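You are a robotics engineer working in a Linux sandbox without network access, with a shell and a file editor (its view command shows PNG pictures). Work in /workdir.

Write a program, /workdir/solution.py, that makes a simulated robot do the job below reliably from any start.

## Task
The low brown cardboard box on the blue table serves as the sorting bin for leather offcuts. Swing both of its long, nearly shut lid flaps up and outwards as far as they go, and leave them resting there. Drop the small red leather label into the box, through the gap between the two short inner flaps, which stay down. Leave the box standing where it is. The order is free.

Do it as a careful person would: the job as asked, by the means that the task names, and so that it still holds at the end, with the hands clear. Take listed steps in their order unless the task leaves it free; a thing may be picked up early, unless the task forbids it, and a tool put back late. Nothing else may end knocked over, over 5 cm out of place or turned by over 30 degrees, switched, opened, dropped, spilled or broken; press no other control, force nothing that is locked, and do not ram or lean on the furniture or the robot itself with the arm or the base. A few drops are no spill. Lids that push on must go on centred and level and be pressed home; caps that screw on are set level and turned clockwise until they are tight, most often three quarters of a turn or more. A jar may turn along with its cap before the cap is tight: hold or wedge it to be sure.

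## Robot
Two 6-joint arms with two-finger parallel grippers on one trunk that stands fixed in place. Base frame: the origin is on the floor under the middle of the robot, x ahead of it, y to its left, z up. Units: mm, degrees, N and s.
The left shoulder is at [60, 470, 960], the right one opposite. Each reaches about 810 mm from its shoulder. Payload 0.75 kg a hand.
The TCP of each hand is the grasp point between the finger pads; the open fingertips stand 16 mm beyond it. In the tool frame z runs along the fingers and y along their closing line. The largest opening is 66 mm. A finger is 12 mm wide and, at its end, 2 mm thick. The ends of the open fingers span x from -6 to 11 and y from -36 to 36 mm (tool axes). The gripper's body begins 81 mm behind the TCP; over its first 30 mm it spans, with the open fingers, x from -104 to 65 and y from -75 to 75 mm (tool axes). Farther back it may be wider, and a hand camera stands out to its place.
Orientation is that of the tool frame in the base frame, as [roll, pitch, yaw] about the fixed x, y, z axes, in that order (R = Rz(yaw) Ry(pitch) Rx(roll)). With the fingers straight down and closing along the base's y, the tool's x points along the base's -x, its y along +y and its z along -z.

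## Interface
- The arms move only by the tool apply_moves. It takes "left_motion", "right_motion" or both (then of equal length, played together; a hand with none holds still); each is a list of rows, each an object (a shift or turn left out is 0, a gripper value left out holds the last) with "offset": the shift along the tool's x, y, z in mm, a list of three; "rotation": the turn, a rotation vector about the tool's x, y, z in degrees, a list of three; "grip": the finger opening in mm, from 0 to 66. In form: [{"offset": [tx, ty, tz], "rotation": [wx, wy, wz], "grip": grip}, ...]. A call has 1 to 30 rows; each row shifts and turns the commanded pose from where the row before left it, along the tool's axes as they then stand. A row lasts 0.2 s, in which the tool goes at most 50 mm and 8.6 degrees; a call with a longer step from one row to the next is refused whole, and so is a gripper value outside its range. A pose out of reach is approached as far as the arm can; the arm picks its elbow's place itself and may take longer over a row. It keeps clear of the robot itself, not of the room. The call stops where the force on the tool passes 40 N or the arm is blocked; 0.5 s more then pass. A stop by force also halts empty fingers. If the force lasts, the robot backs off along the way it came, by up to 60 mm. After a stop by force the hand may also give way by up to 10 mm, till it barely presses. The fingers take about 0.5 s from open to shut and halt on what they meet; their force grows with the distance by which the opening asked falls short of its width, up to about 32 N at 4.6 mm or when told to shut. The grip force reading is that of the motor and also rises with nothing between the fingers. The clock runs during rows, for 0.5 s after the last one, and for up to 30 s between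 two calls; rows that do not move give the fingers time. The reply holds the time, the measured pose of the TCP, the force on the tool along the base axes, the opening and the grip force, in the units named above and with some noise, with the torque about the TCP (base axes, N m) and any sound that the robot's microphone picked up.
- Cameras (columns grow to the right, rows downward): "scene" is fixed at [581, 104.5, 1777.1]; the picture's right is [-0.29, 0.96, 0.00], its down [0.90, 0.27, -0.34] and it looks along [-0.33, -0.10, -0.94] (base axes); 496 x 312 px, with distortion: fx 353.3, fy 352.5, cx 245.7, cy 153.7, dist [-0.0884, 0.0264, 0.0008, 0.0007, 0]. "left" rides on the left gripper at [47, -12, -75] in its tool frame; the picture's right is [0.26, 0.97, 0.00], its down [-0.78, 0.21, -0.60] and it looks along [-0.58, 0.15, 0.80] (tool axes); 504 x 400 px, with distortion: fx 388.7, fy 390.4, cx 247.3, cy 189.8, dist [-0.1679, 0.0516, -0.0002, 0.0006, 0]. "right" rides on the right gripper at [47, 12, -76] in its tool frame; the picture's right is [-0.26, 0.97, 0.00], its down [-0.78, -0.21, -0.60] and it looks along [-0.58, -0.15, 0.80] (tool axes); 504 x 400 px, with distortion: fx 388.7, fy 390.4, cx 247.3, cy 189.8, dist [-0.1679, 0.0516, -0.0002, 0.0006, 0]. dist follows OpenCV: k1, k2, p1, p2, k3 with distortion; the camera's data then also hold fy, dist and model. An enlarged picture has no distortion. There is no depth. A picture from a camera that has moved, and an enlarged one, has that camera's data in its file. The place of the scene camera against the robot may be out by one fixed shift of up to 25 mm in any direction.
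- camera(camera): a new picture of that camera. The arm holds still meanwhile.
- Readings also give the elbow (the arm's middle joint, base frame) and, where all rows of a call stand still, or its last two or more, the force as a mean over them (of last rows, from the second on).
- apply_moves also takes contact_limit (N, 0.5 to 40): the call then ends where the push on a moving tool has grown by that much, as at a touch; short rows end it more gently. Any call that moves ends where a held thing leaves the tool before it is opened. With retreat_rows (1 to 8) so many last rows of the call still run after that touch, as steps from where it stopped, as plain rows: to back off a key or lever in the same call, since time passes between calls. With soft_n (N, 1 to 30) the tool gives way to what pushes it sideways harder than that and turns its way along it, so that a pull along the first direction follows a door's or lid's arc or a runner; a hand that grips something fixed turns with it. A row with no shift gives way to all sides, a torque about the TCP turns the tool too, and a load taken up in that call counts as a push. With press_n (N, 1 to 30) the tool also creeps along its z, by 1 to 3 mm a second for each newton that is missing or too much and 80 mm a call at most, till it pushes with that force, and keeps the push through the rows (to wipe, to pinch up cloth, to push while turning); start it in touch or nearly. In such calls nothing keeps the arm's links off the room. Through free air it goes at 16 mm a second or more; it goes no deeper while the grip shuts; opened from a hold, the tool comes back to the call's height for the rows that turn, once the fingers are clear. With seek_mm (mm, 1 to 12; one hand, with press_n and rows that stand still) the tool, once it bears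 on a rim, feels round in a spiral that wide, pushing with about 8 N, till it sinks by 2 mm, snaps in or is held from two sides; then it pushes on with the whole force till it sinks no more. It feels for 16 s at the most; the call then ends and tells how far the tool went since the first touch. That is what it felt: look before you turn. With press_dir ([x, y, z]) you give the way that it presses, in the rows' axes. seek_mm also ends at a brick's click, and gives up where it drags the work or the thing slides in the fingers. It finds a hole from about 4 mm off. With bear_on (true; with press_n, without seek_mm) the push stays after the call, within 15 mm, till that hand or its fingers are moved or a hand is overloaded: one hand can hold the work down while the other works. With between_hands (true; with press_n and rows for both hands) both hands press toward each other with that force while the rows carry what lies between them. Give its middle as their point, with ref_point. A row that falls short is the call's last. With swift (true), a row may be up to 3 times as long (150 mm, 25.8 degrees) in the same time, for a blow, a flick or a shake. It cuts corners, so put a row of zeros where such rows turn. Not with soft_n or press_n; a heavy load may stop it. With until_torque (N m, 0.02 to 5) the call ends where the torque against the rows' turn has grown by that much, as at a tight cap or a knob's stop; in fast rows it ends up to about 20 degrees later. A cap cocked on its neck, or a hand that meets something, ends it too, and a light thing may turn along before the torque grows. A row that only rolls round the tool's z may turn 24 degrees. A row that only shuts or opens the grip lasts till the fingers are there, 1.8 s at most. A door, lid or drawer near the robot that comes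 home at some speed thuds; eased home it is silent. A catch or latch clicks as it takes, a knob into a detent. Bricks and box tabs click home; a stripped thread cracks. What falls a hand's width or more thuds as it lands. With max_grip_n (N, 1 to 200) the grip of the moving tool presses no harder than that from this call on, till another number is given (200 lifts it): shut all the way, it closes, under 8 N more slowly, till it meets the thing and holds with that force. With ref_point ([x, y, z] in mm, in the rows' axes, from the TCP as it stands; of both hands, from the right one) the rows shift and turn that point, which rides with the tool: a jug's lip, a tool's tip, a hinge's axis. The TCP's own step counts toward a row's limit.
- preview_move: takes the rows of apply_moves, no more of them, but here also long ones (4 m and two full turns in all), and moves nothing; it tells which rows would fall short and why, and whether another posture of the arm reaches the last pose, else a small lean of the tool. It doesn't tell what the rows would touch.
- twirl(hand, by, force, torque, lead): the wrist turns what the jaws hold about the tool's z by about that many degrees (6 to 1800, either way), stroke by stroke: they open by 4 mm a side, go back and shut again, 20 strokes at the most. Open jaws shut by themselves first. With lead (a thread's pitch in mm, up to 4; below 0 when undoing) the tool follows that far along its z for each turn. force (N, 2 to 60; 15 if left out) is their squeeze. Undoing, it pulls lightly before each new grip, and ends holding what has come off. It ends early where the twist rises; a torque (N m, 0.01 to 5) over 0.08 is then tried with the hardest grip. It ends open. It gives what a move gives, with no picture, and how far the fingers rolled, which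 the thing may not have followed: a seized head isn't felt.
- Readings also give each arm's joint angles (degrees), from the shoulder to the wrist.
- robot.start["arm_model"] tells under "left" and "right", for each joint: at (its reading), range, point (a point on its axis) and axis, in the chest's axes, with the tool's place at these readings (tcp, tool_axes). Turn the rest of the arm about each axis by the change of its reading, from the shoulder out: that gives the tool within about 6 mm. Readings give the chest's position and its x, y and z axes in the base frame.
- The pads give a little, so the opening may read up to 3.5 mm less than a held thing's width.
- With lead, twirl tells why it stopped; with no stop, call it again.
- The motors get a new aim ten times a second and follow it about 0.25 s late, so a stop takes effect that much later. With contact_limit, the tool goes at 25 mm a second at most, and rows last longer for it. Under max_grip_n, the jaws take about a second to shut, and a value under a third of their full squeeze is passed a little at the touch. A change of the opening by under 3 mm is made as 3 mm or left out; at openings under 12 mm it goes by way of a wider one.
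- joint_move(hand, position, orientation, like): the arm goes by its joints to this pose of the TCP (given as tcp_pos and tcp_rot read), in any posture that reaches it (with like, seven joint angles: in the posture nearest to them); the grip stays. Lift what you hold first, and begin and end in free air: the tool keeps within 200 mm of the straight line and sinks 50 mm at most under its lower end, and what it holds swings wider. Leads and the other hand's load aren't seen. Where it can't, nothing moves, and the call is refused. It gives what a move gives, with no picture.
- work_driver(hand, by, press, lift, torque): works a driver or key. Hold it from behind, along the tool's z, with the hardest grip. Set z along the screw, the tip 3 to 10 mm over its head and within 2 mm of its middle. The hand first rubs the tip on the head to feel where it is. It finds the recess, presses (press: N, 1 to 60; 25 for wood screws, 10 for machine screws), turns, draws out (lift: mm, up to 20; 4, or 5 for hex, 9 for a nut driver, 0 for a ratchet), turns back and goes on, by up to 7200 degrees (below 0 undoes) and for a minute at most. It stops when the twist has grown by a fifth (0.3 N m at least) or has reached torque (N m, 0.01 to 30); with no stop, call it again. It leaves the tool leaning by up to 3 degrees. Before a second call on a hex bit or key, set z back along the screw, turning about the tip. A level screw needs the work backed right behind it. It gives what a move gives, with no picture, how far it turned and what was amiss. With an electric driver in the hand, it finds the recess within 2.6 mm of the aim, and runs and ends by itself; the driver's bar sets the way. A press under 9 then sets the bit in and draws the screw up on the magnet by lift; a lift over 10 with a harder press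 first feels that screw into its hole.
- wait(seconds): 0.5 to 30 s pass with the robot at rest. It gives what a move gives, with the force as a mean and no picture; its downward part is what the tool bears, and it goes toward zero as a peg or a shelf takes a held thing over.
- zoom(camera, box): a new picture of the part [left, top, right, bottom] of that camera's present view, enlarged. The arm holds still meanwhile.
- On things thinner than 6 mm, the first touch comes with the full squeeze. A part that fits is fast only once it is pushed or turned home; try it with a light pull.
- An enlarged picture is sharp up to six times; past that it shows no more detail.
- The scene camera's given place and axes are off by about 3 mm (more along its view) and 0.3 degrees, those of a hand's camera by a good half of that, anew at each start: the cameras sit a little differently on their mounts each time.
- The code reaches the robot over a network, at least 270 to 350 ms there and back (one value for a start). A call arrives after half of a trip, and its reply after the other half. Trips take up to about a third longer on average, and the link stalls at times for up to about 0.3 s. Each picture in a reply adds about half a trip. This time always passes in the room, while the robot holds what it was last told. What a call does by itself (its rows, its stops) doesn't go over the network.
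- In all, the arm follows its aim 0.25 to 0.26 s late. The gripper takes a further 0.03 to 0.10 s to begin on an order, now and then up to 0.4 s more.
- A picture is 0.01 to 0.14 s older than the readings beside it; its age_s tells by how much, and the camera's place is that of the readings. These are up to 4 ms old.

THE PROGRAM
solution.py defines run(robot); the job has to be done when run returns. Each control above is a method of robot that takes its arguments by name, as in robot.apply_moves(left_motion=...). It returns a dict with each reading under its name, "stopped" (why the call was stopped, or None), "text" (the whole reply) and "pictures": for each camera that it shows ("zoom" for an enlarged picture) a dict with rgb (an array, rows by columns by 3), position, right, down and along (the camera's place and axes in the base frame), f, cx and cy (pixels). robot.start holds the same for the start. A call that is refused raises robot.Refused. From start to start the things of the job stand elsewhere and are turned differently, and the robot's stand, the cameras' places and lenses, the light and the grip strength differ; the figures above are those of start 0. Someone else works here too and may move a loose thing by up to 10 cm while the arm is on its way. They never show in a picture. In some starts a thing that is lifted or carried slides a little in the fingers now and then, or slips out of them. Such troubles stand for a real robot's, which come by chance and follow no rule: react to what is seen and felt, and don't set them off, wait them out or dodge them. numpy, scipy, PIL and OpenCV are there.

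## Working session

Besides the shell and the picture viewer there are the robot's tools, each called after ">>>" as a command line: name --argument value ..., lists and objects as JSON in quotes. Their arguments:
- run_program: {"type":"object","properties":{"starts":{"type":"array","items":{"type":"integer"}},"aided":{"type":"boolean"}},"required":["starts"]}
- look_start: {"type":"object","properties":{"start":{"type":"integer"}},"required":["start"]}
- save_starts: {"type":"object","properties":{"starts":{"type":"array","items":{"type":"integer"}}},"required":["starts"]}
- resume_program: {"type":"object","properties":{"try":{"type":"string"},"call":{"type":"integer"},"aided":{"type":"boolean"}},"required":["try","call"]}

Start 0 reads:
time: 0.0
left_tcp_pos: [270.0, 107.6, 1137.0]
left_tcp_rot: [179.4, -0.3, 179.9]
left_ft_force: [0.3, -1.1, 0.3]
left_wrist_torque: [-0.02, 0.01, 0.03]
left_finger_gap: 65.9
left_gripper_force: 0.0
left_joint angles: [59.9, 15.9, 0.0, 53.6, 0.0, 111.1, 59.8]
left_elbow: [130.2, 349.0, 1231.9]
right_tcp_pos: [256.1, -136.6, 1138.5]
right_tcp_rot: [-179.5, -0.2, -180.0]
right_ft_force: [0.2, -0.4, 0.0]
right_wrist_torque: [0.02, 0.03, 0.01]
right_finger_gap: 65.9
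right_gripper_force: 0.0
right_joint angles: [59.6, 8.4, 0.0, 64.1, 0.0, 108.0, 59.5]
right_elbow: [112.0, -381.0, 1248.0]
chest position: [-0.1, -0.0, 959.9]
chest axes: [[1.0, -0.0002, 0.0], [0.0002, 1.0, 0.0], [0.0, 0.0, 1.0]]
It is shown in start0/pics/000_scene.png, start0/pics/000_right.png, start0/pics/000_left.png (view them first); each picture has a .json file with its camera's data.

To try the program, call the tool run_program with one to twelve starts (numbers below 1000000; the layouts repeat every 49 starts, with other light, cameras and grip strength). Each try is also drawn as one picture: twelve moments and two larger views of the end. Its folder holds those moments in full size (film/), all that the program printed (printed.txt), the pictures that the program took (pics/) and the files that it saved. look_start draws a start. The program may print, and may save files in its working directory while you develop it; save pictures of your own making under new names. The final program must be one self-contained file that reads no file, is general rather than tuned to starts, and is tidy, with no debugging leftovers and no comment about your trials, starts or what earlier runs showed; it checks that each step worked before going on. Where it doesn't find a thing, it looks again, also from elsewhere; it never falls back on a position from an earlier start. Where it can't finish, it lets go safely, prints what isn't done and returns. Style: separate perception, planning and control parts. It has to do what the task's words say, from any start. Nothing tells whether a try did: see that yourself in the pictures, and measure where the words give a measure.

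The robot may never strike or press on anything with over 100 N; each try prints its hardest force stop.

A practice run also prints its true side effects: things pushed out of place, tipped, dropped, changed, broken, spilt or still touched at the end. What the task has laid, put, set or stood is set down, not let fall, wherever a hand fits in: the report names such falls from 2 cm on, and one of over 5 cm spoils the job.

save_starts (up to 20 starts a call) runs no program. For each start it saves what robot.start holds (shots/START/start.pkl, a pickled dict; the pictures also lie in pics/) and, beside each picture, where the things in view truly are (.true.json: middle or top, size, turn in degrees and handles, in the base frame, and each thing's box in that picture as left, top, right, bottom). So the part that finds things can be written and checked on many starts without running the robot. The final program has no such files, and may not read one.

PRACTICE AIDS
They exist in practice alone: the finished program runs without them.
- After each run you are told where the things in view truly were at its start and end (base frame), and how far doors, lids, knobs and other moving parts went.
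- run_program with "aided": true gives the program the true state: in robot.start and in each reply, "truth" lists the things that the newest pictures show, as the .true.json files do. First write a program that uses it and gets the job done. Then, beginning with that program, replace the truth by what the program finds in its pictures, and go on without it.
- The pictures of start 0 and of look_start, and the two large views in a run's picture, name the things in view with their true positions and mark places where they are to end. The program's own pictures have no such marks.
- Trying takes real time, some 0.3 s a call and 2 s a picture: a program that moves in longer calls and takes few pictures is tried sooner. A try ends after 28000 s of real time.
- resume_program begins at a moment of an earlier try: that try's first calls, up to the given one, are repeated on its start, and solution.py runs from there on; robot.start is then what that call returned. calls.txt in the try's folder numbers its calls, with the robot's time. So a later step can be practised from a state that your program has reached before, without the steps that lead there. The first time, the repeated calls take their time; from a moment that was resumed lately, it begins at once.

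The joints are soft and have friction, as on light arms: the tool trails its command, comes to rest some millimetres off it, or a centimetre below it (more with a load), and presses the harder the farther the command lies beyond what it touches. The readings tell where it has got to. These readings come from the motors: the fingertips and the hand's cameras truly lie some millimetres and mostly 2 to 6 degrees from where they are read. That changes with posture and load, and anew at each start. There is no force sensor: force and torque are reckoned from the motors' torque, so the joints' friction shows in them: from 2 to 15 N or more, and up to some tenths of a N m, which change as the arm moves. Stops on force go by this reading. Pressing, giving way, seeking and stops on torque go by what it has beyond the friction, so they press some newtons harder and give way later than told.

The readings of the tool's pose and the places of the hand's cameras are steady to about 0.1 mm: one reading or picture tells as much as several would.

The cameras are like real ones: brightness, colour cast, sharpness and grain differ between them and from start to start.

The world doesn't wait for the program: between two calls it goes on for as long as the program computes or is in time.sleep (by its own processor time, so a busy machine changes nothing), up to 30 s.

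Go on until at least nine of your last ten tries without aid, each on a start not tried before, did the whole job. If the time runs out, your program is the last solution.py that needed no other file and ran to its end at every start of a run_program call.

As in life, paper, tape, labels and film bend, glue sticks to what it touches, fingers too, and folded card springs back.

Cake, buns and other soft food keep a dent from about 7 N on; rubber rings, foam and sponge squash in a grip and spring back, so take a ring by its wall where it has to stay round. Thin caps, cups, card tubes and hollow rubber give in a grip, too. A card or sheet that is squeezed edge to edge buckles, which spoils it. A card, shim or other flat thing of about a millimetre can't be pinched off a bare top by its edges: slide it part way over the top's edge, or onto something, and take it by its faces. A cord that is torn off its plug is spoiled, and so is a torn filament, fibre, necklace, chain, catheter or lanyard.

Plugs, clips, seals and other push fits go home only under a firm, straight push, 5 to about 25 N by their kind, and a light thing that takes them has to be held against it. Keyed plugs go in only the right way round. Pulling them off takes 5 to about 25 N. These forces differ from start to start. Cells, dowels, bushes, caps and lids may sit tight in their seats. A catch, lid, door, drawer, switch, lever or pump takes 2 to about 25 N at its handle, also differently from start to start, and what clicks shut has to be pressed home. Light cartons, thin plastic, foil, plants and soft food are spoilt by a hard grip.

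```bash
cd /workdir; ls -laR . | head -50; cat start0/pics/*.json; nproc; python3 -c "import numpy, scipy, cv2; print(numpy.__version__, scipy.__version__, cv2.__version__)"
```

```text
.:
total 16
drwxr-xr-x  4 agent agent 4096 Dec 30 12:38 .
drwxr-xr-x 22 root  root  4096 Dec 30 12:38 ..
drwxr-xr-x  2 agent agent 4096 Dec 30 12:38 pics
drwxr-xr-x  3 agent agent 4096 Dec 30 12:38 start0

./pics:
total 8
drwxr-xr-x 2 agent agent 4096 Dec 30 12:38 .
drwxr-xr-x 4 agent agent 4096 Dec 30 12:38 ..

./start0:
total 12
drwxr-xr-x 3 agent agent 4096 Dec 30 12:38 .
drwxr-xr-x 4 agent agent 4096 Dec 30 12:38 ..
drwxr-xr-x 2 agent agent 4096 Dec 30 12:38 pics

./start0/pics:
total 776
drwxr-xr-x 2 agent agent   4096 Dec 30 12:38 .
drwxr-xr-x 3 agent agent   4096 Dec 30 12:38 ..
-rw-r--r-- 1 agent agent    274 Jan  1  1970 000_left.json
-rw-r--r-- 1 agent agent 253866 Jan  1  1970 000_left.png
-rw-r--r-- 1 agent agent    277 Jan  1  1970 000_right.json
-rw-r--r-- 1 agent agent 300396 Jan  1  1970 000_right.png
-rw-r--r-- 1 agent agent    273 Jan  1  1970 000_scene.json
-rw-r--r-- 1 agent agent 213594 Jan  1  1970 000_scene.png
{"position": [224.4, 95.1, 1213.3], "right": [-0.2562, 0.9666, 0.0103], "down": [0.7774, 0.1998, 0.5965], "along": [0.5745, 0.1609, -0.8025], "f": 388.7, "cx": 247.3, "cy": 189.8, "fy": 390.4, "dist": [-0.1679, 0.0516, -0.0002, 0.0006, 0], "model": "radial", "age_s": 0.021}{"position": [209.7, -122.9, 1214.3], "right": [0.2541, 0.9671, -0.008], "down": [0.7776, -0.1993, 0.5963], "along": [0.5751, -0.1578, -0.8027], "f": 388.7, "cx": 247.3, "cy": 189.8, "fy": 390.4, "dist": [-0.1679, 0.0516, -0.0002, 0.0006, 0], "model": "radial", "age_s": 0.042}{"position": [581.0, 104.5, 1777.1], "right": [-0.2883, 0.9575, 0.0], "down": [0.8993, 0.2707, -0.3435], "along": [-0.3289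, -0.099, -0.9391], "f": 353.3, "cx": 245.7, "cy": 153.7, "fy": 352.5, "dist": [-0.0884, 0.0264, 0.0008, 0.0007, 0], "model": "radial", "age_s": 0.017}2
2.3.5 1.16.1 4.12.0
```

View /workdir/start0/pics/000_scene.png

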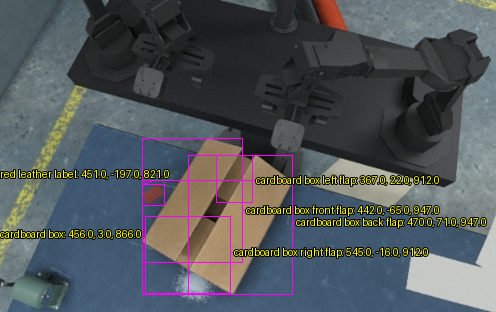

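View /workdir/start0/pics/000_right.png

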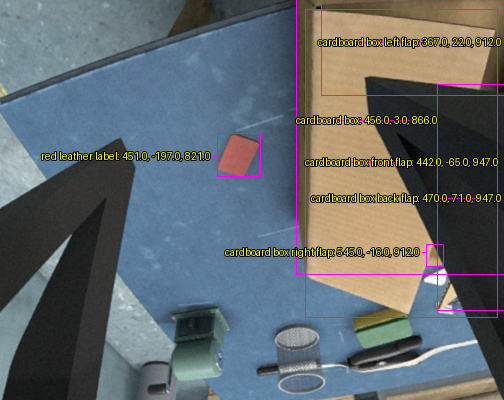

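View /workdir/start0/pics/000_left.png

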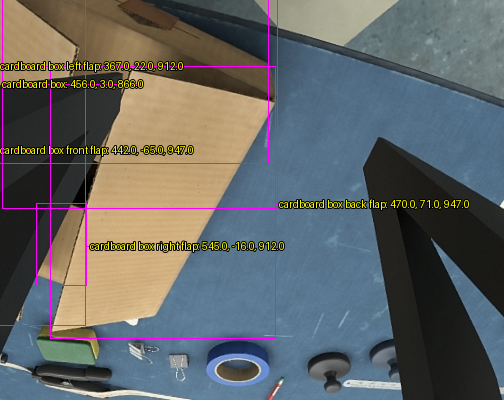

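>>> save_starts --starts '[0,1,2,3,4,5,6,7,8,9,10,11,12,13,14,15,16,17,18,19]'

```text
shots/0: start.pkl, pics/000_scene.true.json, pics/000_right.true.json, pics/000_left.true.json
shots/1: start.pkl, pics/000_scene.true.json, pics/000_right.true.json, pics/000_left.true.json
shots/2: start.pkl, pics/000_scene.true.json, pics/000_right.true.json, pics/000_left.true.json
shots/3: start.pkl, pics/000_scene.true.json, pics/000_right.true.json, pics/000_left.true.json
shots/4: start.pkl, pics/000_scene.true.json, pics/000_right.true.json, pics/000_left.true.json
shots/5: start.pkl, pics/000_scene.true.json, pics/000_right.true.json, pics/000_left.true.json
shots/6: start.pkl, pics/000_scene.true.json, pics/000_right.true.json, pics/000_left.true.json
shots/7: start.pkl, pics/000_scene.true.json, pics/000_right.true.json, pics/000_left.true.json
shots/8: start.pkl, pics/000_scene.true.json, pics/000_right.true.json, pics/000_left.true.json
shots/9: start.pkl, pics/000_scene.true.json, pics/000_right.true.json, pics/000_left.true.json
shots/10: start.pkl, pics/000_scene.true.json, pics/000_right.true.json, pics/000_left.true.json
shots/11: start.pkl, pics/000_scene.true.json, pics/000_right.true.json, pics/000_left.true.json
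shots/12: start.pkl, pics/000_scene.true.json, pics/000_right.true.json, pics/000_left.true.json
shots/13: start.pkl, pics/000_scene.true.json, pics/000_right.true.json, pics/000_left.true.json
shots/14: start.pkl, pics/000_scene.true.json, pics/000_right.true.json, pics/000_left.true.json
shots/15: start.pkl, pics/000_scene.true.json, pics/000_right.true.json, pics/000_left.true.json
shots/16: start.pkl, pics/000_scene.true.json, pics/000_right.true.json, pics/000_left.true.json
shots/17: start.pkl, pics/000_scene.true.json, pics/000_right.true.json, pics/000_left.true.json
shots/18: start.pkl, pics/000_scene.true.json, pics/000_right.true.json, pics/000_left.true.json
shots/19: start.pkl, pics/000_scene.true.json, pics/000_right.true.json, pics/000_left.true.json
```

```bash
cd /workdir; ls -R shots | head -30; cat shots/0/pics/*.true.json
```

```text
shots:
0
1
10
11
12
13
14
15
16
17
18
19
2
3
4
5
6
7
8
9

shots/0:
pics
start.pkl

shots/0/pics:
000_left.json
000_left.png
000_left.true.json
{"time_s": 0.0, "things": [{"name": "cardboard box front flap", "centre": [442.0, -65.0, 947.0], "handles": [[451.0, -19.0, 974.0]], "moves": "turns", "axis": [0.98, -0.21, 0.0], "pivot": [431.0, -116.0, 917.0], "now": -60.3, "shut_open": [-90.0, 60.0], "box": [-25, -29, 85, 325]}, {"name": "cardboard box back flap", "centre": [470.0, 71.0, 947.0], "handles": [[461.0, 25.0, 974.0]], "moves": "turns", "axis": [-0.98, 0.21, 0.0], "pivot": [481.0, 122.0, 917.0], "now": -60.3, "shut_open": [-90.0, 60.0], "box": [50, 66, 275, 338]}, {"name": "red leather label", "centre": [451.0, -197.0, 821.0], "size": [54.0, 36.0, 3.0], "yaw": -38.0, "tilt": 0, "foot_top_z": [820.0, 823.0]}, {"name": "cardboard box", "centre": [456.0, 3.0, 866.0], "size": [308.0, 248.0, 92.0], "yaw": -12.0, "tilt":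 0, "foot_top_z": [820.0, 912.0], "box": [2, -35, 277, 208]}, {"name": "cardboard box left flap", "centre": [367.0, 22.0, 912.0], "handles": [[421.0, 10.0, 912.0]], "moves": "turns", "axis": [-0.21, -0.98, 0.0], "pivot": [307.0, 34.0, 912.0], "now": -90.0, "shut_open": [-90.0, 60.0], "box": [-18, -35, 268, 163]}, {"name": "cardboard box right flap", "centre": [545.0, -16.0, 912.0], "handles": [[491.0, -5.0, 912.0]], "moves": "turns", "axis": [0.21, 0.98, 0.0], "pivot": [605.0, -28.0, 912.0], "now": -90.0, "shut_open": [-90.0, 60.0], "box": [36, 203, 86, 285]}]}{"time_s": 0.0, "things": [{"name": "cardboard box front flap", "centre": [442.0, -65.0, 947.0], "handles": [[451.0, -19.0, 974.0]], "moves": "turns", "axis": [0.98, -0.21, 0.0], "pivot": [431.0, -116.0, 917.0], "now": -60.3, "shut_open": [-90.0, 60.0], "box": [305, 9, 497, 317]}, {"name": "cardboard box back flap", "centre": [470.0, 71.0, 947.0], "handles": [[461.0, 25.0, 974.0]], "moves": "turns", "axis": [-0.98, 0.21, 0.0], "pivot": [481.0, 122.0, 917.0], "now": -60.3, "shut_open": [-90.0, 60.0], "box": [437, 84, 522, 310]}, {"name": "red leather label", "centre": [451.0, -197.0, 821.0], "size": [54.0, 36.0, 3.0], "yaw": -38.0, "tilt": 0, "foot_top_z": [820.0, 823.0], "box": [217, 133, 260, 176]}, {"name": "cardboard box", "centre": [456.0, 3.0, 866.0], "size": [308.0, 248.0, 92.0], "yaw": -12.0, "tilt": 0, "foot_top_z": [820.0, 912.0], "box": [296, -35, 523, 274]}, {"name": "cardboard box left flap", "centre": [367.0, 22.0, 912.0], "handles": [[421.0, 10.0, 912.0]], "moves": "turns", "axis": [-0.21, -0.98, 0.0], "pivot": [307.0, 34.0, 912.0], "now": -90.0, "shut_open": [-90.0, 60.0], "box": [321, -13, 523, 95]}, {"name": "cardboard box right flap", "centre": [545.0, -16.0, 912.0], "handles": [[491.0, -5.0, 912.0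]], "moves": "turns", "axis": [0.21, 0.98, 0.0], "pivot": [605.0, -28.0, 912.0], "now": -90.0, "shut_open": [-90.0, 60.0], "box": [426, 244, 443, 266]}]}{"time_s": 0.0, "things": [{"name": "cardboard box front flap", "centre": [442.0, -65.0, 947.0], "handles": [[451.0, -19.0, 974.0]], "moves": "turns", "axis": [0.98, -0.21, 0.0], "pivot": [431.0, -116.0, 917.0], "now": -60.3, "shut_open": [-90.0, 60.0], "box": [142, 138, 242, 262]}, {"name": "cardboard box back flap", "centre": [470.0, 71.0, 947.0], "handles": [[461.0, 25.0, 974.0]], "moves": "turns", "axis": [-0.98, 0.21, 0.0], "pivot": [481.0, 122.0, 917.0], "now": -60.3, "shut_open": [-90.0, 60.0], "box": [188, 155, 292, 294]}, {"name": "red leather label", "centre": [451.0, -197.0, 821.0], "size": [54.0, 36.0, 3.0], "yaw": -38.0, "tilt": 0, "foot_top_z": [820.0, 823.0], "box": [142, 184, 164, 205]}, {"name": "cardboard box", "centre": [456.0, 3.0, 866.0], "size": [308.0, 248.0, 92.0], "yaw": -12.0, "tilt": 0, "foot_top_z": [820.0, 912.0], "box": [142, 180, 292, 294]}, {"name": "cardboard box left flap", "centre": [367.0, 22.0, 912.0], "handles": [[421.0, 10.0, 912.0]], "moves": "turns", "axis": [-0.21, -0.98, 0.0], "pivot": [307.0, 34.0, 912.0], "now": -90.0, "shut_open": [-90.0, 60.0], "box": [216, 155, 252, 202]}, {"name": "cardboard box right flap", "centre": [545.0, -16.0, 912.0], "handles": [[491.0, -5.0, 912.0]], "moves": "turns", "axis": [0.21, 0.98, 0.0], "pivot": [605.0, -28.0, 912.0], "now": -90.0, "shut_open": [-90.0, 60.0], "box": [145, 216, 230, 293]}]}
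```

>>> save_starts --starts '[20,21,22,23,24,25,26,27,28,29,30,31,32,33,34,35,36,37,38,39]'

```text
shots/20: start.pkl, pics/000_scene.true.json, pics/000_right.true.json, pics/000_left.true.json
shots/21: start.pkl, pics/000_scene.true.json, pics/000_right.true.json, pics/000_left.true.json
shots/22: start.pkl, pics/000_scene.true.json, pics/000_right.true.json, pics/000_left.true.json
shots/23: start.pkl, pics/000_scene.true.json, pics/000_right.true.json, pics/000_left.true.json
shots/24: start.pkl, pics/000_scene.true.json, pics/000_right.true.json, pics/000_left.true.json
shots/25: start.pkl, pics/000_scene.true.json, pics/000_right.true.json, pics/000_left.true.json
shots/26: start.pkl, pics/000_scene.true.json, pics/000_right.true.json, pics/000_left.true.json
shots/27: start.pkl, pics/000_scene.true.json, pics/000_right.true.json, pics/000_left.true.json
shots/28: start.pkl, pics/000_scene.true.json, pics/000_right.true.json, pics/000_left.true.json
shots/29: start.pkl, pics/000_scene.true.json, pics/000_right.true.json, pics/000_left.true.json
shots/30: start.pkl, pics/000_scene.true.json, pics/000_right.true.json, pics/000_left.true.json
shots/31: start.pkl, pics/000_scene.true.json, pics/000_right.true.json, pics/000_left.true.json
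shots/32: start.pkl, pics/000_scene.true.json, pics/000_right.true.json, pics/000_left.true.json
shots/33: start.pkl, pics/000_scene.true.json, pics/000_right.true.json, pics/000_left.true.json
shots/34: start.pkl, pics/000_scene.true.json, pics/000_right.true.json, pics/000_left.true.json
shots/35: start.pkl, pics/000_scene.true.json, pics/000_right.true.json, pics/000_left.true.json
shots/36: start.pkl, pics/000_scene.true.json, pics/000_right.true.json, pics/000_left.true.json
shots/37: start.pkl, pics/000_scene.true.json, pics/000_right.true.json, pics/000_left.true.json
shots/38: start.pkl, pics/000_scene.true.json, pics/000_right.true.json, pics/000_left.true.json
shots/39: start.pkl, pics/000_scene.true.json, pics/000_right.true.json, pics/000_left.true.json
```

```bash
cd /workdir; cat > tab.py <<'E'
import json,glob,pickle,sys
import numpy as np
for s in sorted(int(p.split('/')[1]) for p in glob.glob('shots/*')):
    T={}
    for c in ['scene','left','right']:
        for t in json.load(open(f'shots/{s}/pics/000_{c}.true.json'))['things']:
            T.setdefault(t['name'],t)
            if 'box' in t: T[t['name']].setdefault('seen',[]).append(c[0])
    b=T['cardboard box']; l=T.get('red leather label'); f=T['cardboard box front flap']; k=T['cardboard box back flap']
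    st=pickle.load(open(f'shots/{s}/start.pkl','rb'))
    print(s,'box',b['centre'],b['size'],b['yaw'],b['foot_top_z'],'| lab',l and (l['centre'],l['size'],l['yaw'],l.get('seen')),'| fl',f['now'],k['now'],f['shut_open'], [n for n in T if 'cardboard' not in n and 'label' not in n])
st=pickle.load(open('shots/0/start.pkl','rb'))
for k,v in st.items():
    if k!='pictures': print(k,v)
print({c:{k:(v if k!='rgb' else v.shape) for k,v in p.items()} for c,p in st['pictures'].items()})
E
python3 tab.py
```

```text
0 box [456.0, 3.0, 866.0] [308.0, 248.0, 92.0] -12.0 [820.0, 912.0] | lab ([451.0, -197.0, 821.0], [54.0, 36.0, 3.0], -38.0, ['s', 'r']) | fl -60.3 -60.3 [-90.0, 60.0] []
1 box [470.0, 17.0, 866.0] [308.0, 248.0, 92.0] 0.0 [820.0, 912.0] | lab ([458.0, -293.0, 821.0], [54.0, 36.0, 3.0], 8.0, ['s', 'r']) | fl -60.3 -60.3 [-90.0, 60.0] []
2 box [470.0, 26.0, 866.0] [308.0, 248.0, 92.0] 0.0 [820.0, 912.0] | lab ([449.0, -174.0, 821.0], [54.0, 36.0, 3.0], 111.0, ['s', 'l', 'r']) | fl -60.3 -60.3 [-90.0, 60.0] []
3 box [520.0, -135.0, 866.0] [308.0, 248.0, 92.0] 0.0 [820.0, 912.0] | lab ([491.0, -317.0, 821.0], [54.0, 36.0, 3.0], 35.0, ['s', 'r']) | fl -60.3 -60.3 [-90.0, 60.0] ['eraser', 'red pattern weight']
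4 box [469.0, -162.0, 866.0] [308.0, 248.0, 92.0] -7.0 [820.0, 912.0] | lab ([443.0, -334.0, 821.0], [54.0, 36.0, 3.0], -171.0, ['s', 'r']) | fl -60.3 -60.3 [-90.0, 60.0] ['eraser', 'red pattern weight']
5 box [500.0, 45.0, 866.0] [308.0, 248.0, 92.0] 4.0 [820.0, 912.0] | lab ([469.0, -226.0, 821.0], [54.0, 36.0, 3.0], -70.0, ['s', 'r']) | fl -60.3 -60.3 [-90.0, 60.0] []
6 box [512.0, -45.0, 866.0] [308.0, 248.0, 92.0] -11.0 [820.0, 912.0] | lab ([500.0, -314.0, 821.0], [54.0, 36.0, 3.0], -92.0, ['s', 'r']) | fl -60.3 -60.3 [-90.0, 60.0] ['eraser']
7 box [484.0, 76.0, 866.0] [308.0, 248.0, 92.0] 0.0 [820.0, 912.0] | lab ([452.0, -265.0, 821.0], [54.0, 36.0, 3.0], 92.0, ['s', 'r']) | fl -60.3 -60.3 [-90.0, 60.0] []
8 box [557.0, 100.0, 866.0] [308.0, 248.0, 92.0] 0.0 [820.0, 912.0] | lab ([526.0, -247.0, 821.0], [54.0, 36.0, 3.0], -66.0, ['s', 'r']) | fl -60.3 -60.3 [-90.0, 60.0] []
9 box [520.0, -19.0, 866.0] [308.0, 248.0, 92.0] 0.0 [820.0, 912.0] | lab ([499.0, -196.0, 821.0], [54.0, 36.0, 3.0], -31.0, ['s', 'r']) | fl -60.3 -60.3 [-90.0, 60.0] []
10 box [468.0, 1.0, 866.0] [308.0, 248.0, 92.0] 0.0 [820.0, 912.0] | lab ([453.0, -285.0, 821.0], [54.0, 36.0, 3.0], 72.0, ['s', 'r']) | fl -60.3 -60.3 [-90.0, 60.0] []
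11 box [470.0, 7.0, 866.0] [308.0, 248.0, 92.0] 0.0 [820.0, 912.0] | lab ([468.0, -341.0, 821.0], [54.0, 36.0, 3.0], -21.0, ['s', 'r']) | fl -60.3 -60.3 [-90.0, 60.0] []
12 box [507.0, 31.0, 866.0] [308.0, 248.0, 92.0] -10.0 [820.0, 912.0] | lab ([487.0, -183.0, 821.0], [54.0, 36.0, 3.0], 156.0, ['s', 'r']) | fl -60.3 -60.3 [-90.0, 60.0] []
13 box [470.0, -95.0, 866.0] [308.0, 248.0, 92.0] 0.0 [820.0, 912.0] | lab ([460.0, -352.0, 821.0], [54.0, 36.0, 3.0], 59.0, ['s', 'r']) | fl -60.3 -60.3 [-90.0, 60.0] ['eraser', 'red pattern weight']
14 box [520.0, 9.0, 866.0] [308.0, 248.0, 92.0] 0.0 [820.0, 912.0] | lab ([495.0, -164.0, 821.0], [54.0, 36.0, 3.0], -10.0, ['s']) | fl -60.3 -60.3 [-90.0, 60.0] []
15 box [470.0, -143.0, 866.0] [308.0, 248.0, 92.0] 0.0 [820.0, 912.0] | lab ([455.0, -424.0, 821.0], [54.0, 36.0, 3.0], 108.0, ['s', 'r']) | fl -60.3 -60.3 [-90.0, 60.0] []
16 box [465.0, 49.0, 866.0] [308.0, 248.0, 92.0] 11.0 [820.0, 912.0] | lab ([455.0, -195.0, 821.0], [54.0, 36.0, 3.0], 86.0, ['s', 'r']) | fl -60.3 -60.3 [-90.0, 60.0] []
17 box [470.0, -58.0, 866.0] [308.0, 248.0, 92.0] 0.0 [820.0, 912.0] | lab ([440.0, -274.0, 821.0], [54.0, 36.0, 3.0], 22.0, ['s', 'r']) | fl -60.3 -60.3 [-90.0, 60.0] []
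18 box [481.0, -114.0, 866.0] [308.0, 248.0, 92.0] -4.0 [820.0, 912.0] | lab ([474.0, -301.0, 821.0], [54.0, 36.0, 3.0], 68.0, ['s', 'r']) | fl -60.3 -60.3 [-90.0, 60.0] ['eraser']
19 box [463.0, 44.0, 866.0] [308.0, 248.0, 92.0] 6.0 [820.0, 912.0] | lab ([460.0, -148.0, 821.0], [54.0, 36.0, 3.0], -92.0, ['s', 'l', 'r']) | fl -60.3 -60.3 [-90.0, 60.0] []
20 box [520.0, -168.0, 866.0] [308.0, 248.0, 92.0] 0.0 [820.0, 912.0] | lab ([485.0, -384.0, 821.0], [54.0, 36.0, 3.0], -85.0, ['s', 'r']) | fl -60.3 -60.3 [-90.0, 60.0] ['red pattern weight']
21 box [461.0, 88.0, 866.0] [308.0, 248.0, 92.0] -5.0 [820.0, 912.0] | lab ([441.0, -211.0, 821.0], [54.0, 36.0, 3.0], 175.0, ['s', 'r']) | fl -60.3 -60.3 [-90.0, 60.0] []
22 box [470.0, 35.0, 866.0] [308.0, 248.0, 92.0] 0.0 [820.0, 912.0] | lab ([448.0, -265.0, 821.0], [54.0, 36.0, 3.0], -102.0, ['s', 'r']) | fl -60.3 -60.3 [-90.0, 60.0] []
23 box [520.0, -44.0, 866.0] [308.0, 248.0, 92.0] 0.0 [820.0, 912.0] | lab ([516.0, -315.0, 821.0], [54.0, 36.0, 3.0], 170.0, ['s', 'r']) | fl -60.3 -60.3 [-90.0, 60.0] []
24 box [520.0, -24.0, 866.0] [308.0, 248.0, 92.0] 0.0 [820.0, 912.0] | lab ([488.0, -383.0, 821.0], [54.0, 36.0, 3.0], 59.0, ['s', 'r']) | fl -60.3 -60.3 [-90.0, 60.0] []
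25 box [518.0, -74.0, 866.0] [308.0, 248.0, 92.0] -3.0 [820.0, 912.0] | lab ([490.0, -296.0, 821.0], [54.0, 36.0, 3.0], -149.0, ['s', 'r']) | fl -60.3 -60.3 [-90.0, 60.0] []
26 box [470.0, -44.0, 866.0] [308.0, 248.0, 92.0] 0.0 [820.0, 912.0] | lab ([430.0, -220.0, 821.0], [54.0, 36.0, 3.0], 128.0, ['s', 'r']) | fl -60.3 -60.3 [-90.0, 60.0] []
27 box [551.0, 69.0, 866.0] [308.0, 248.0, 92.0] 10.0 [820.0, 912.0] | lab ([539.0, -234.0, 821.0], [54.0, 36.0, 3.0], -54.0, ['s', 'r']) | fl -60.3 -60.3 [-90.0, 60.0] []
28 box [470.0, -51.0, 866.0] [308.0, 248.0, 92.0] 0.0 [820.0, 912.0] | lab ([463.0, -357.0, 821.0], [54.0, 36.0, 3.0], -69.0, ['s', 'r']) | fl -60.3 -60.3 [-90.0, 60.0] []
29 box [520.0, -140.0, 866.0] [308.0, 248.0, 92.0] 0.0 [820.0, 912.0] | lab ([513.0, -391.0, 821.0], [54.0, 36.0, 3.0], 110.0, ['s', 'r']) | fl -60.3 -60.3 [-90.0, 60.0] ['eraser', 'red pattern weight']
30 box [520.0, -105.0, 866.0] [308.0, 248.0, 92.0] 0.0 [820.0, 912.0] | lab ([519.0, -298.0, 821.0], [54.0, 36.0, 3.0], -179.0, ['s', 'r']) | fl -60.3 -60.3 [-90.0, 60.0] []
31 box [451.0, -52.0, 866.0] [308.0, 248.0, 92.0] 3.0 [820.0, 912.0] | lab ([431.0, -370.0, 821.0], [54.0, 36.0, 3.0], -91.0, ['s', 'r']) | fl -60.3 -60.3 [-90.0, 60.0] []
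32 box [520.0, -48.0, 866.0] [308.0, 248.0, 92.0] 0.0 [820.0, 912.0] | lab ([509.0, -241.0, 821.0], [54.0, 36.0, 3.0], 53.0, ['s']) | fl -60.3 -60.3 [-90.0, 60.0] []
33 box [470.0, -70.0, 866.0] [308.0, 248.0, 92.0] 0.0 [820.0, 912.0] | lab ([447.0, -415.0, 821.0], [54.0, 36.0, 3.0], 168.0, ['s', 'r']) | fl -60.3 -60.3 [-90.0, 60.0] ['eraser', 'red pattern weight']
34 box [451.0, 4.0, 866.0] [308.0, 248.0, 92.0] -7.0 [820.0, 912.0] | lab ([431.0, -335.0, 821.0], [54.0, 36.0, 3.0], -5.0, ['s', 'r']) | fl -60.3 -60.3 [-90.0, 60.0] []
35 box [520.0, -14.0, 866.0] [308.0, 248.0, 92.0] 0.0 [820.0, 912.0] | lab ([493.0, -184.0, 821.0], [54.0, 36.0, 3.0], 139.0, ['s', 'r']) | fl -60.3 -60.3 [-90.0, 60.0] []
36 box [480.0, 38.0, 866.0] [308.0, 248.0, 92.0] 2.0 [820.0, 912.0] | lab ([463.0, -203.0, 821.0], [54.0, 36.0, 3.0], 58.0, ['s', 'r']) | fl -60.3 -60.3 [-90.0, 60.0] []
37 box [470.0, -154.0, 866.0] [308.0, 248.0, 92.0] 0.0 [820.0, 912.0] | lab ([433.0, -322.0, 821.0], [54.0, 36.0, 3.0], 19.0, ['s', 'r']) | fl -60.3 -60.3 [-90.0, 60.0] ['eraser', 'red pattern weight']
38 box [470.0, 35.0, 866.0] [308.0, 248.0, 92.0] 0.0 [820.0, 912.0] | lab ([467.0, -219.0, 821.0], [54.0, 36.0, 3.0], -138.0, ['s', 'r']) | fl -60.3 -60.3 [-90.0, 60.0] []
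39 box [478.0, -69.0, 866.0] [308.0, 248.0, 92.0] 6.0 [820.0, 912.0] | lab ([460.0, -250.0, 821.0], [54.0, 36.0, 3.0], 9.0, ['s', 'r']) | fl -60.3 -60.3 [-90.0, 60.0] ['eraser', 'red pattern weight']
stopped None
text time: 0.0
left_tcp_pos: [270.0, 107.6, 1137.0]
left_tcp_rot: [179.4, -0.3, 179.9]
left_ft_force: [0.3, -1.1, 0.3]
left_wrist_torque: [-0.02, 0.01, 0.03]
left_finger_gap: 65.9
left_gripper_force: 0.0
left_joint angles: [59.9, 15.9, 0.0, 53.6, 0.0, 111.1, 59.8]
left_elbow: [130.2, 349.0, 1231.9]
right_tcp_pos: [256.1, -136.6, 1138.5]
right_tcp_rot: [-179.5, -0.2, -180.0]
right_ft_force: [0.2, -0.4, 0.0]
right_wrist_torque: [0.02, 0.03, 0.01]
right_finger_gap: 65.9
right_gripper_force: 0.0
right_joint angles: [59.6, 8.4, 0.0, 64.1, 0.0, 108.0, 59.5]
right_elbow: [112.0, -381.0, 1248.0]
chest position: [-0.1, -0.0, 959.9]
chest axes: [[1.0, -0.0002, 0.0], [0.0002, 1.0, 0.0], [0.0, 0.0, 1.0]]
time 0.0
left_tcp_pos [270.0, 107.6, 1137.0]
left_tcp_rot [179.4, -0.3, 179.9]
left_ft_force [0.3, -1.1, 0.3]
left_wrist_torque [-0.02, 0.01, 0.03]
left_finger_gap 65.9
left_gripper_force 0.0
left_joint angles [59.9, 15.9, 0.0, 53.6, 0.0, 111.1, 59.8]
left_elbow [130.2, 349.0, 1231.9]
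right_tcp_pos [256.1, -136.6, 1138.5]
right_tcp_rot [-179.5, -0.2, -180.0]
right_ft_force [0.2, -0.4, 0.0]
right_wrist_torque [0.02, 0.03, 0.01]
right_finger_gap 65.9
right_gripper_force 0.0
right_joint angles [59.6, 8.4, 0.0, 64.1, 0.0, 108.0, 59.5]
right_elbow [112.0, -381.0, 1248.0]
chest position [-0.1, -0.0, 959.9]
chest axes [[1.0, -0.0002, 0.0], [0.0002, 1.0, 0.0], [0.0, 0.0, 1.0]]
arm_model {'left': {'at': [59.93, 15.93, 0.0, 53.63, -0.02, 111.07, 59.83], 'range': [[-175.0, 175.0], [-104.0, 70.0], [0.0, 0.0], [2.0, 178.0], [-175.0, 175.0], [-105.0, 126.0], [-175.0, 175.0]], 'point': [[60.0, 470.0, -48.0], [60.0, 470.0, 0.0], [60.0, 470.0, 0.0], [130.0, 349.2, 272.1], [223.9, 187.0, 342.0], [270.8, 105.9, 376.9], [270.3, 106.9, 272.2]], 'axis': [[0.0, 0.0, -1.0], [0.8654, 0.5011, 0.0], [0.0, 0.0, 0.0], [0.8654, 0.5011, 0.0], [-0.4695, 0.8109, -0.3493], [0.8653, 0.5012, 0.0003], [0.0053, -0.0096, 0.9999]], 'slides': [False, False, False, False, False, False, False], 'tcp': [269.8, 107.9, 177.2], 'tool_axes': [[-1.0, 0.0007, 0.0045], [0.0007, 1.0, 0.0096], [-0.0045, 0.0096, -0.9999]]}, 'right': {'at': [59.56, 8.39, 0.0, 64.13, 0.01, 108.0, 59.47], 'range': [[-175.0, 175.0], [-104.0, 70.0], [0.0, 0.0], [2.0, 178.0], [-175.0, 175.0], [-105.0, 126.0], [-175.0, 175.0]], 'point': [[60.0, -470.0, -48.1], [60.0, -470.0, 0.0], [60.0, -470.0, 0.0], [112.0, -381.5, 288.1], [208.7, -217.0, 348.1], [257.0, -134.7, 378.2], [256.5, -135.6, 273.4]], 'axis': [[0.0, 0.0, 1.0], [-0.8622, 0.5066, 0.0], [0.0, 0.0, 0.0], [-0.8622, 0.5066, 0.0], [0.4833, 0.8224, 0.3003], [-0.8622, 0.5066, 0.0001], [-0.0048, -0.0079, -1.0]], 'slides': [False, False, False, False, False, False, False], 'tcp': [256.1, -136.3, 178.4], 'tool_axes': [[-1.0, -0.0009, 0.004], [-0.0009, 1.0, -0.0079], [-0.004, -0.0079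, -1.0]]}}
{'scene': {'position': array([ 581. ,  104.5, 1777.1]), 'right': array([-0.2883,  0.9575,  0.    ]), 'down': array([ 0.8993,  0.2707, -0.3435]), 'along': array([-0.3289, -0.099 , -0.9391]), 'f': 353.3, 'cx': 245.7, 'cy': 153.7, 'fy': 352.5, 'dist': array([-0.0884,  0.0264,  0.0008,  0.0007,  0.    ]), 'model': 'radial', 'age_s': 0.017, 'rgb': (312, 496, 3)}, 'right': {'position': array([ 209.7, -122.9, 1214.3]), 'right': array([ 0.2541,  0.9671, -0.008 ]), 'down': array([ 0.7776, -0.1993,  0.5963]), 'along': array([ 0.5751, -0.1578, -0.8027]), 'f': 388.7, 'cx': 247.3, 'cy': 189.8, 'fy': 390.4, 'dist': array([-0.1679,  0.0516, -0.0002,  0.0006,  0.    ]), 'model': 'radial', 'age_s': 0.042, 'rgb': (400, 504, 3)}, 'left': {'position': array([ 224.4,   95.1, 1213.3]), 'right': array([-0.2562,  0.9666,  0.0103]), 'down': array([0.7774, 0.1998, 0.5965]), 'along': array([ 0.5745,  0.1609, -0.8025]), 'f': 388.7, 'cx': 247.3, 'cy': 189.8, 'fy': 390.4, 'dist': array([-0.1679,  0.0516, -0.0002,  0.0006,  0.    ]), 'model': 'radial', 'age_s': 0.021, 'rgb': (400, 504, 3)}}
```

>>> save_starts --starts '[40,41,42,43,44,45,46,47,48,49,50,51,52,53,54,55,56,57,58,59]'

```text
shots/40: start.pkl, pics/000_scene.true.json, pics/000_right.true.json, pics/000_left.true.json
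shots/41: start.pkl, pics/000_scene.true.json, pics/000_right.true.json, pics/000_left.true.json
shots/42: start.pkl, pics/000_scene.true.json, pics/000_right.true.json, pics/000_left.true.json
shots/43: start.pkl, pics/000_scene.true.json, pics/000_right.true.json, pics/000_left.true.json
shots/44: start.pkl, pics/000_scene.true.json, pics/000_right.true.json, pics/000_left.true.json
shots/45: start.pkl, pics/000_scene.true.json, pics/000_right.true.json, pics/000_left.true.json
shots/46: start.pkl, pics/000_scene.true.json, pics/000_right.true.json, pics/000_left.true.json
shots/47: start.pkl, pics/000_scene.true.json, pics/000_right.true.json, pics/000_left.true.json
shots/48: start.pkl, pics/000_scene.true.json, pics/000_right.true.json, pics/000_left.true.json
shots/49: start.pkl, pics/000_scene.true.json, pics/000_right.true.json, pics/000_left.true.json
shots/50: start.pkl, pics/000_scene.true.json, pics/000_right.true.json, pics/000_left.true.json
shots/51: start.pkl, pics/000_scene.true.json, pics/000_right.true.json, pics/000_left.true.json
shots/52: start.pkl, pics/000_scene.true.json, pics/000_right.true.json, pics/000_left.true.json
shots/53: start.pkl, pics/000_scene.true.json, pics/000_right.true.json, pics/000_left.true.json
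shots/54: start.pkl, pics/000_scene.true.json, pics/000_right.true.json, pics/000_left.true.json
shots/55: start.pkl, pics/000_scene.true.json, pics/000_right.true.json, pics/000_left.true.json
shots/56: start.pkl, pics/000_scene.true.json, pics/000_right.true.json, pics/000_left.true.json
shots/57: start.pkl, pics/000_scene.true.json, pics/000_right.true.json, pics/000_left.true.json
shots/58: start.pkl, pics/000_scene.true.json, pics/000_right.true.json, pics/000_left.true.json
shots/59: start.pkl, pics/000_scene.true.json, pics/000_right.true.json, pics/000_left.true.json
```

```bash
cd /workdir; python3 tab.py | sed -n 41,60p; mkdir -p tmp; cat > mont.py <<'E'
import pickle,sys,numpy as np,cv2
cam=sys.argv[1]; ss=[int(a) for a in sys.argv[3:]]
ims=[]
for s in ss:
    im=pickle.load(open(f'shots/{s}/start.pkl','rb'))['pictures'][cam]['rgb'][...,::-1].copy()
    cv2.putText(im,str(s),(5,20),0,0.7,(0,255,255),2); ims.append(im)
n=4
while len(ims)%n: ims.append(ims[0]*0)
cv2.imwrite(sys.argv[2],np.vstack([np.hstack(ims[i:i+n]) for i in range(0,len(ims),n)]))
E
python3 mont.py scene tmp/m1.png $(seq 0 15); python3 mont.py right tmp/m2.png $(seq 0 11)
```

```text
40 box [470.0, -133.0, 866.0] [308.0, 248.0, 92.0] 0.0 [820.0, 912.0] | lab ([460.0, -388.0, 821.0], [54.0, 36.0, 3.0], 163.0, ['s', 'r']) | fl -60.3 -60.3 [-90.0, 60.0] ['eraser', 'red pattern weight']
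41 box [470.0, 11.0, 866.0] [308.0, 248.0, 92.0] 0.0 [820.0, 912.0] | lab ([450.0, -221.0, 821.0], [54.0, 36.0, 3.0], -163.0, ['s', 'r']) | fl -60.3 -60.3 [-90.0, 60.0] []
42 box [520.0, -67.0, 866.0] [308.0, 248.0, 92.0] 0.0 [820.0, 912.0] | lab ([510.0, -414.0, 821.0], [54.0, 36.0, 3.0], -82.0, ['s', 'r']) | fl -60.3 -60.3 [-90.0, 60.0] []
43 box [500.0, 64.0, 866.0] [308.0, 248.0, 92.0] 6.0 [820.0, 912.0] | lab ([472.0, -189.0, 821.0], [54.0, 36.0, 3.0], 172.0, ['s', 'r']) | fl -60.3 -60.3 [-90.0, 60.0] []
44 box [531.0, -19.0, 866.0] [308.0, 248.0, 92.0] -7.0 [820.0, 912.0] | lab ([520.0, -334.0, 821.0], [54.0, 36.0, 3.0], 117.0, ['s', 'r']) | fl -60.3 -60.3 [-90.0, 60.0] []
45 box [570.0, 4.0, 866.0] [308.0, 248.0, 92.0] 0.0 [820.0, 912.0] | lab ([563.0, -252.0, 821.0], [54.0, 36.0, 3.0], 84.0, ['s', 'r']) | fl -60.3 -60.3 [-90.0, 60.0] []
46 box [470.0, -46.0, 866.0] [308.0, 248.0, 92.0] 0.0 [820.0, 912.0] | lab ([441.0, -255.0, 821.0], [54.0, 36.0, 3.0], 25.0, ['s', 'r']) | fl -60.3 -60.3 [-90.0, 60.0] ['eraser']
47 box [518.0, -45.0, 866.0] [308.0, 248.0, 92.0] 11.0 [820.0, 912.0] | lab ([518.0, -304.0, 821.0], [54.0, 36.0, 3.0], -160.0, ['s', 'r']) | fl -60.3 -60.3 [-90.0, 60.0] ['red pattern weight', 'eraser']
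48 box [570.0, 16.0, 866.0] [308.0, 248.0, 92.0] 0.0 [820.0, 912.0] | lab ([561.0, -166.0, 821.0], [54.0, 36.0, 3.0], -124.0, ['s', 'r']) | fl -60.3 -60.3 [-90.0, 60.0] []
49 box [456.0, 3.0, 866.0] [308.0, 248.0, 92.0] -12.0 [820.0, 912.0] | lab ([451.0, -197.0, 821.0], [54.0, 36.0, 3.0], -38.0, ['s', 'r']) | fl -60.3 -60.3 [-90.0, 60.0] []
50 box [470.0, 17.0, 866.0] [308.0, 248.0, 92.0] 0.0 [820.0, 912.0] | lab ([458.0, -293.0, 821.0], [54.0, 36.0, 3.0], 8.0, ['s', 'r']) | fl -60.3 -60.3 [-90.0, 60.0] []
51 box [470.0, 26.0, 866.0] [308.0, 248.0, 92.0] 0.0 [820.0, 912.0] | lab ([449.0, -174.0, 821.0], [54.0, 36.0, 3.0], 111.0, ['s', 'l', 'r']) | fl -60.3 -60.3 [-90.0, 60.0] []
52 box [520.0, -135.0, 866.0] [308.0, 248.0, 92.0] 0.0 [820.0, 912.0] | lab ([491.0, -317.0, 821.0], [54.0, 36.0, 3.0], 35.0, ['s', 'r']) | fl -60.3 -60.3 [-90.0, 60.0] []
53 box [469.0, -162.0, 866.0] [308.0, 248.0, 92.0] -7.0 [820.0, 912.0] | lab ([443.0, -334.0, 821.0], [54.0, 36.0, 3.0], -171.0, ['s', 'r']) | fl -60.3 -60.3 [-90.0, 60.0] ['eraser', 'red pattern weight']
54 box [500.0, 45.0, 866.0] [308.0, 248.0, 92.0] 4.0 [820.0, 912.0] | lab ([469.0, -226.0, 821.0], [54.0, 36.0, 3.0], -70.0, ['s', 'r']) | fl -60.3 -60.3 [-90.0, 60.0] []
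55 box [512.0, -45.0, 866.0] [308.0, 248.0, 92.0] -11.0 [820.0, 912.0] | lab ([500.0, -314.0, 821.0], [54.0, 36.0, 3.0], -92.0, ['s', 'r']) | fl -60.3 -60.3 [-90.0, 60.0] []
56 box [484.0, 76.0, 866.0] [308.0, 248.0, 92.0] 0.0 [820.0, 912.0] | lab ([452.0, -265.0, 821.0], [54.0, 36.0, 3.0], 92.0, ['s', 'r']) | fl -60.3 -60.3 [-90.0, 60.0] []
57 box [557.0, 100.0, 866.0] [308.0, 248.0, 92.0] 0.0 [820.0, 912.0] | lab ([526.0, -247.0, 821.0], [54.0, 36.0, 3.0], -66.0, ['s', 'r']) | fl -60.3 -60.3 [-90.0, 60.0] []
58 box [520.0, -19.0, 866.0] [308.0, 248.0, 92.0] 0.0 [820.0, 912.0] | lab ([499.0, -196.0, 821.0], [54.0, 36.0, 3.0], -32.0, ['s', 'r']) | fl -60.3 -60.3 [-90.0, 60.0] []
59 box [468.0, 1.0, 866.0] [308.0, 248.0, 92.0] 0.0 [820.0, 912.0] | lab ([453.0, -285.0, 821.0], [54.0, 36.0, 3.0], 72.0, ['s', 'r']) | fl -60.3 -60.3 [-90.0, 60.0] []
```

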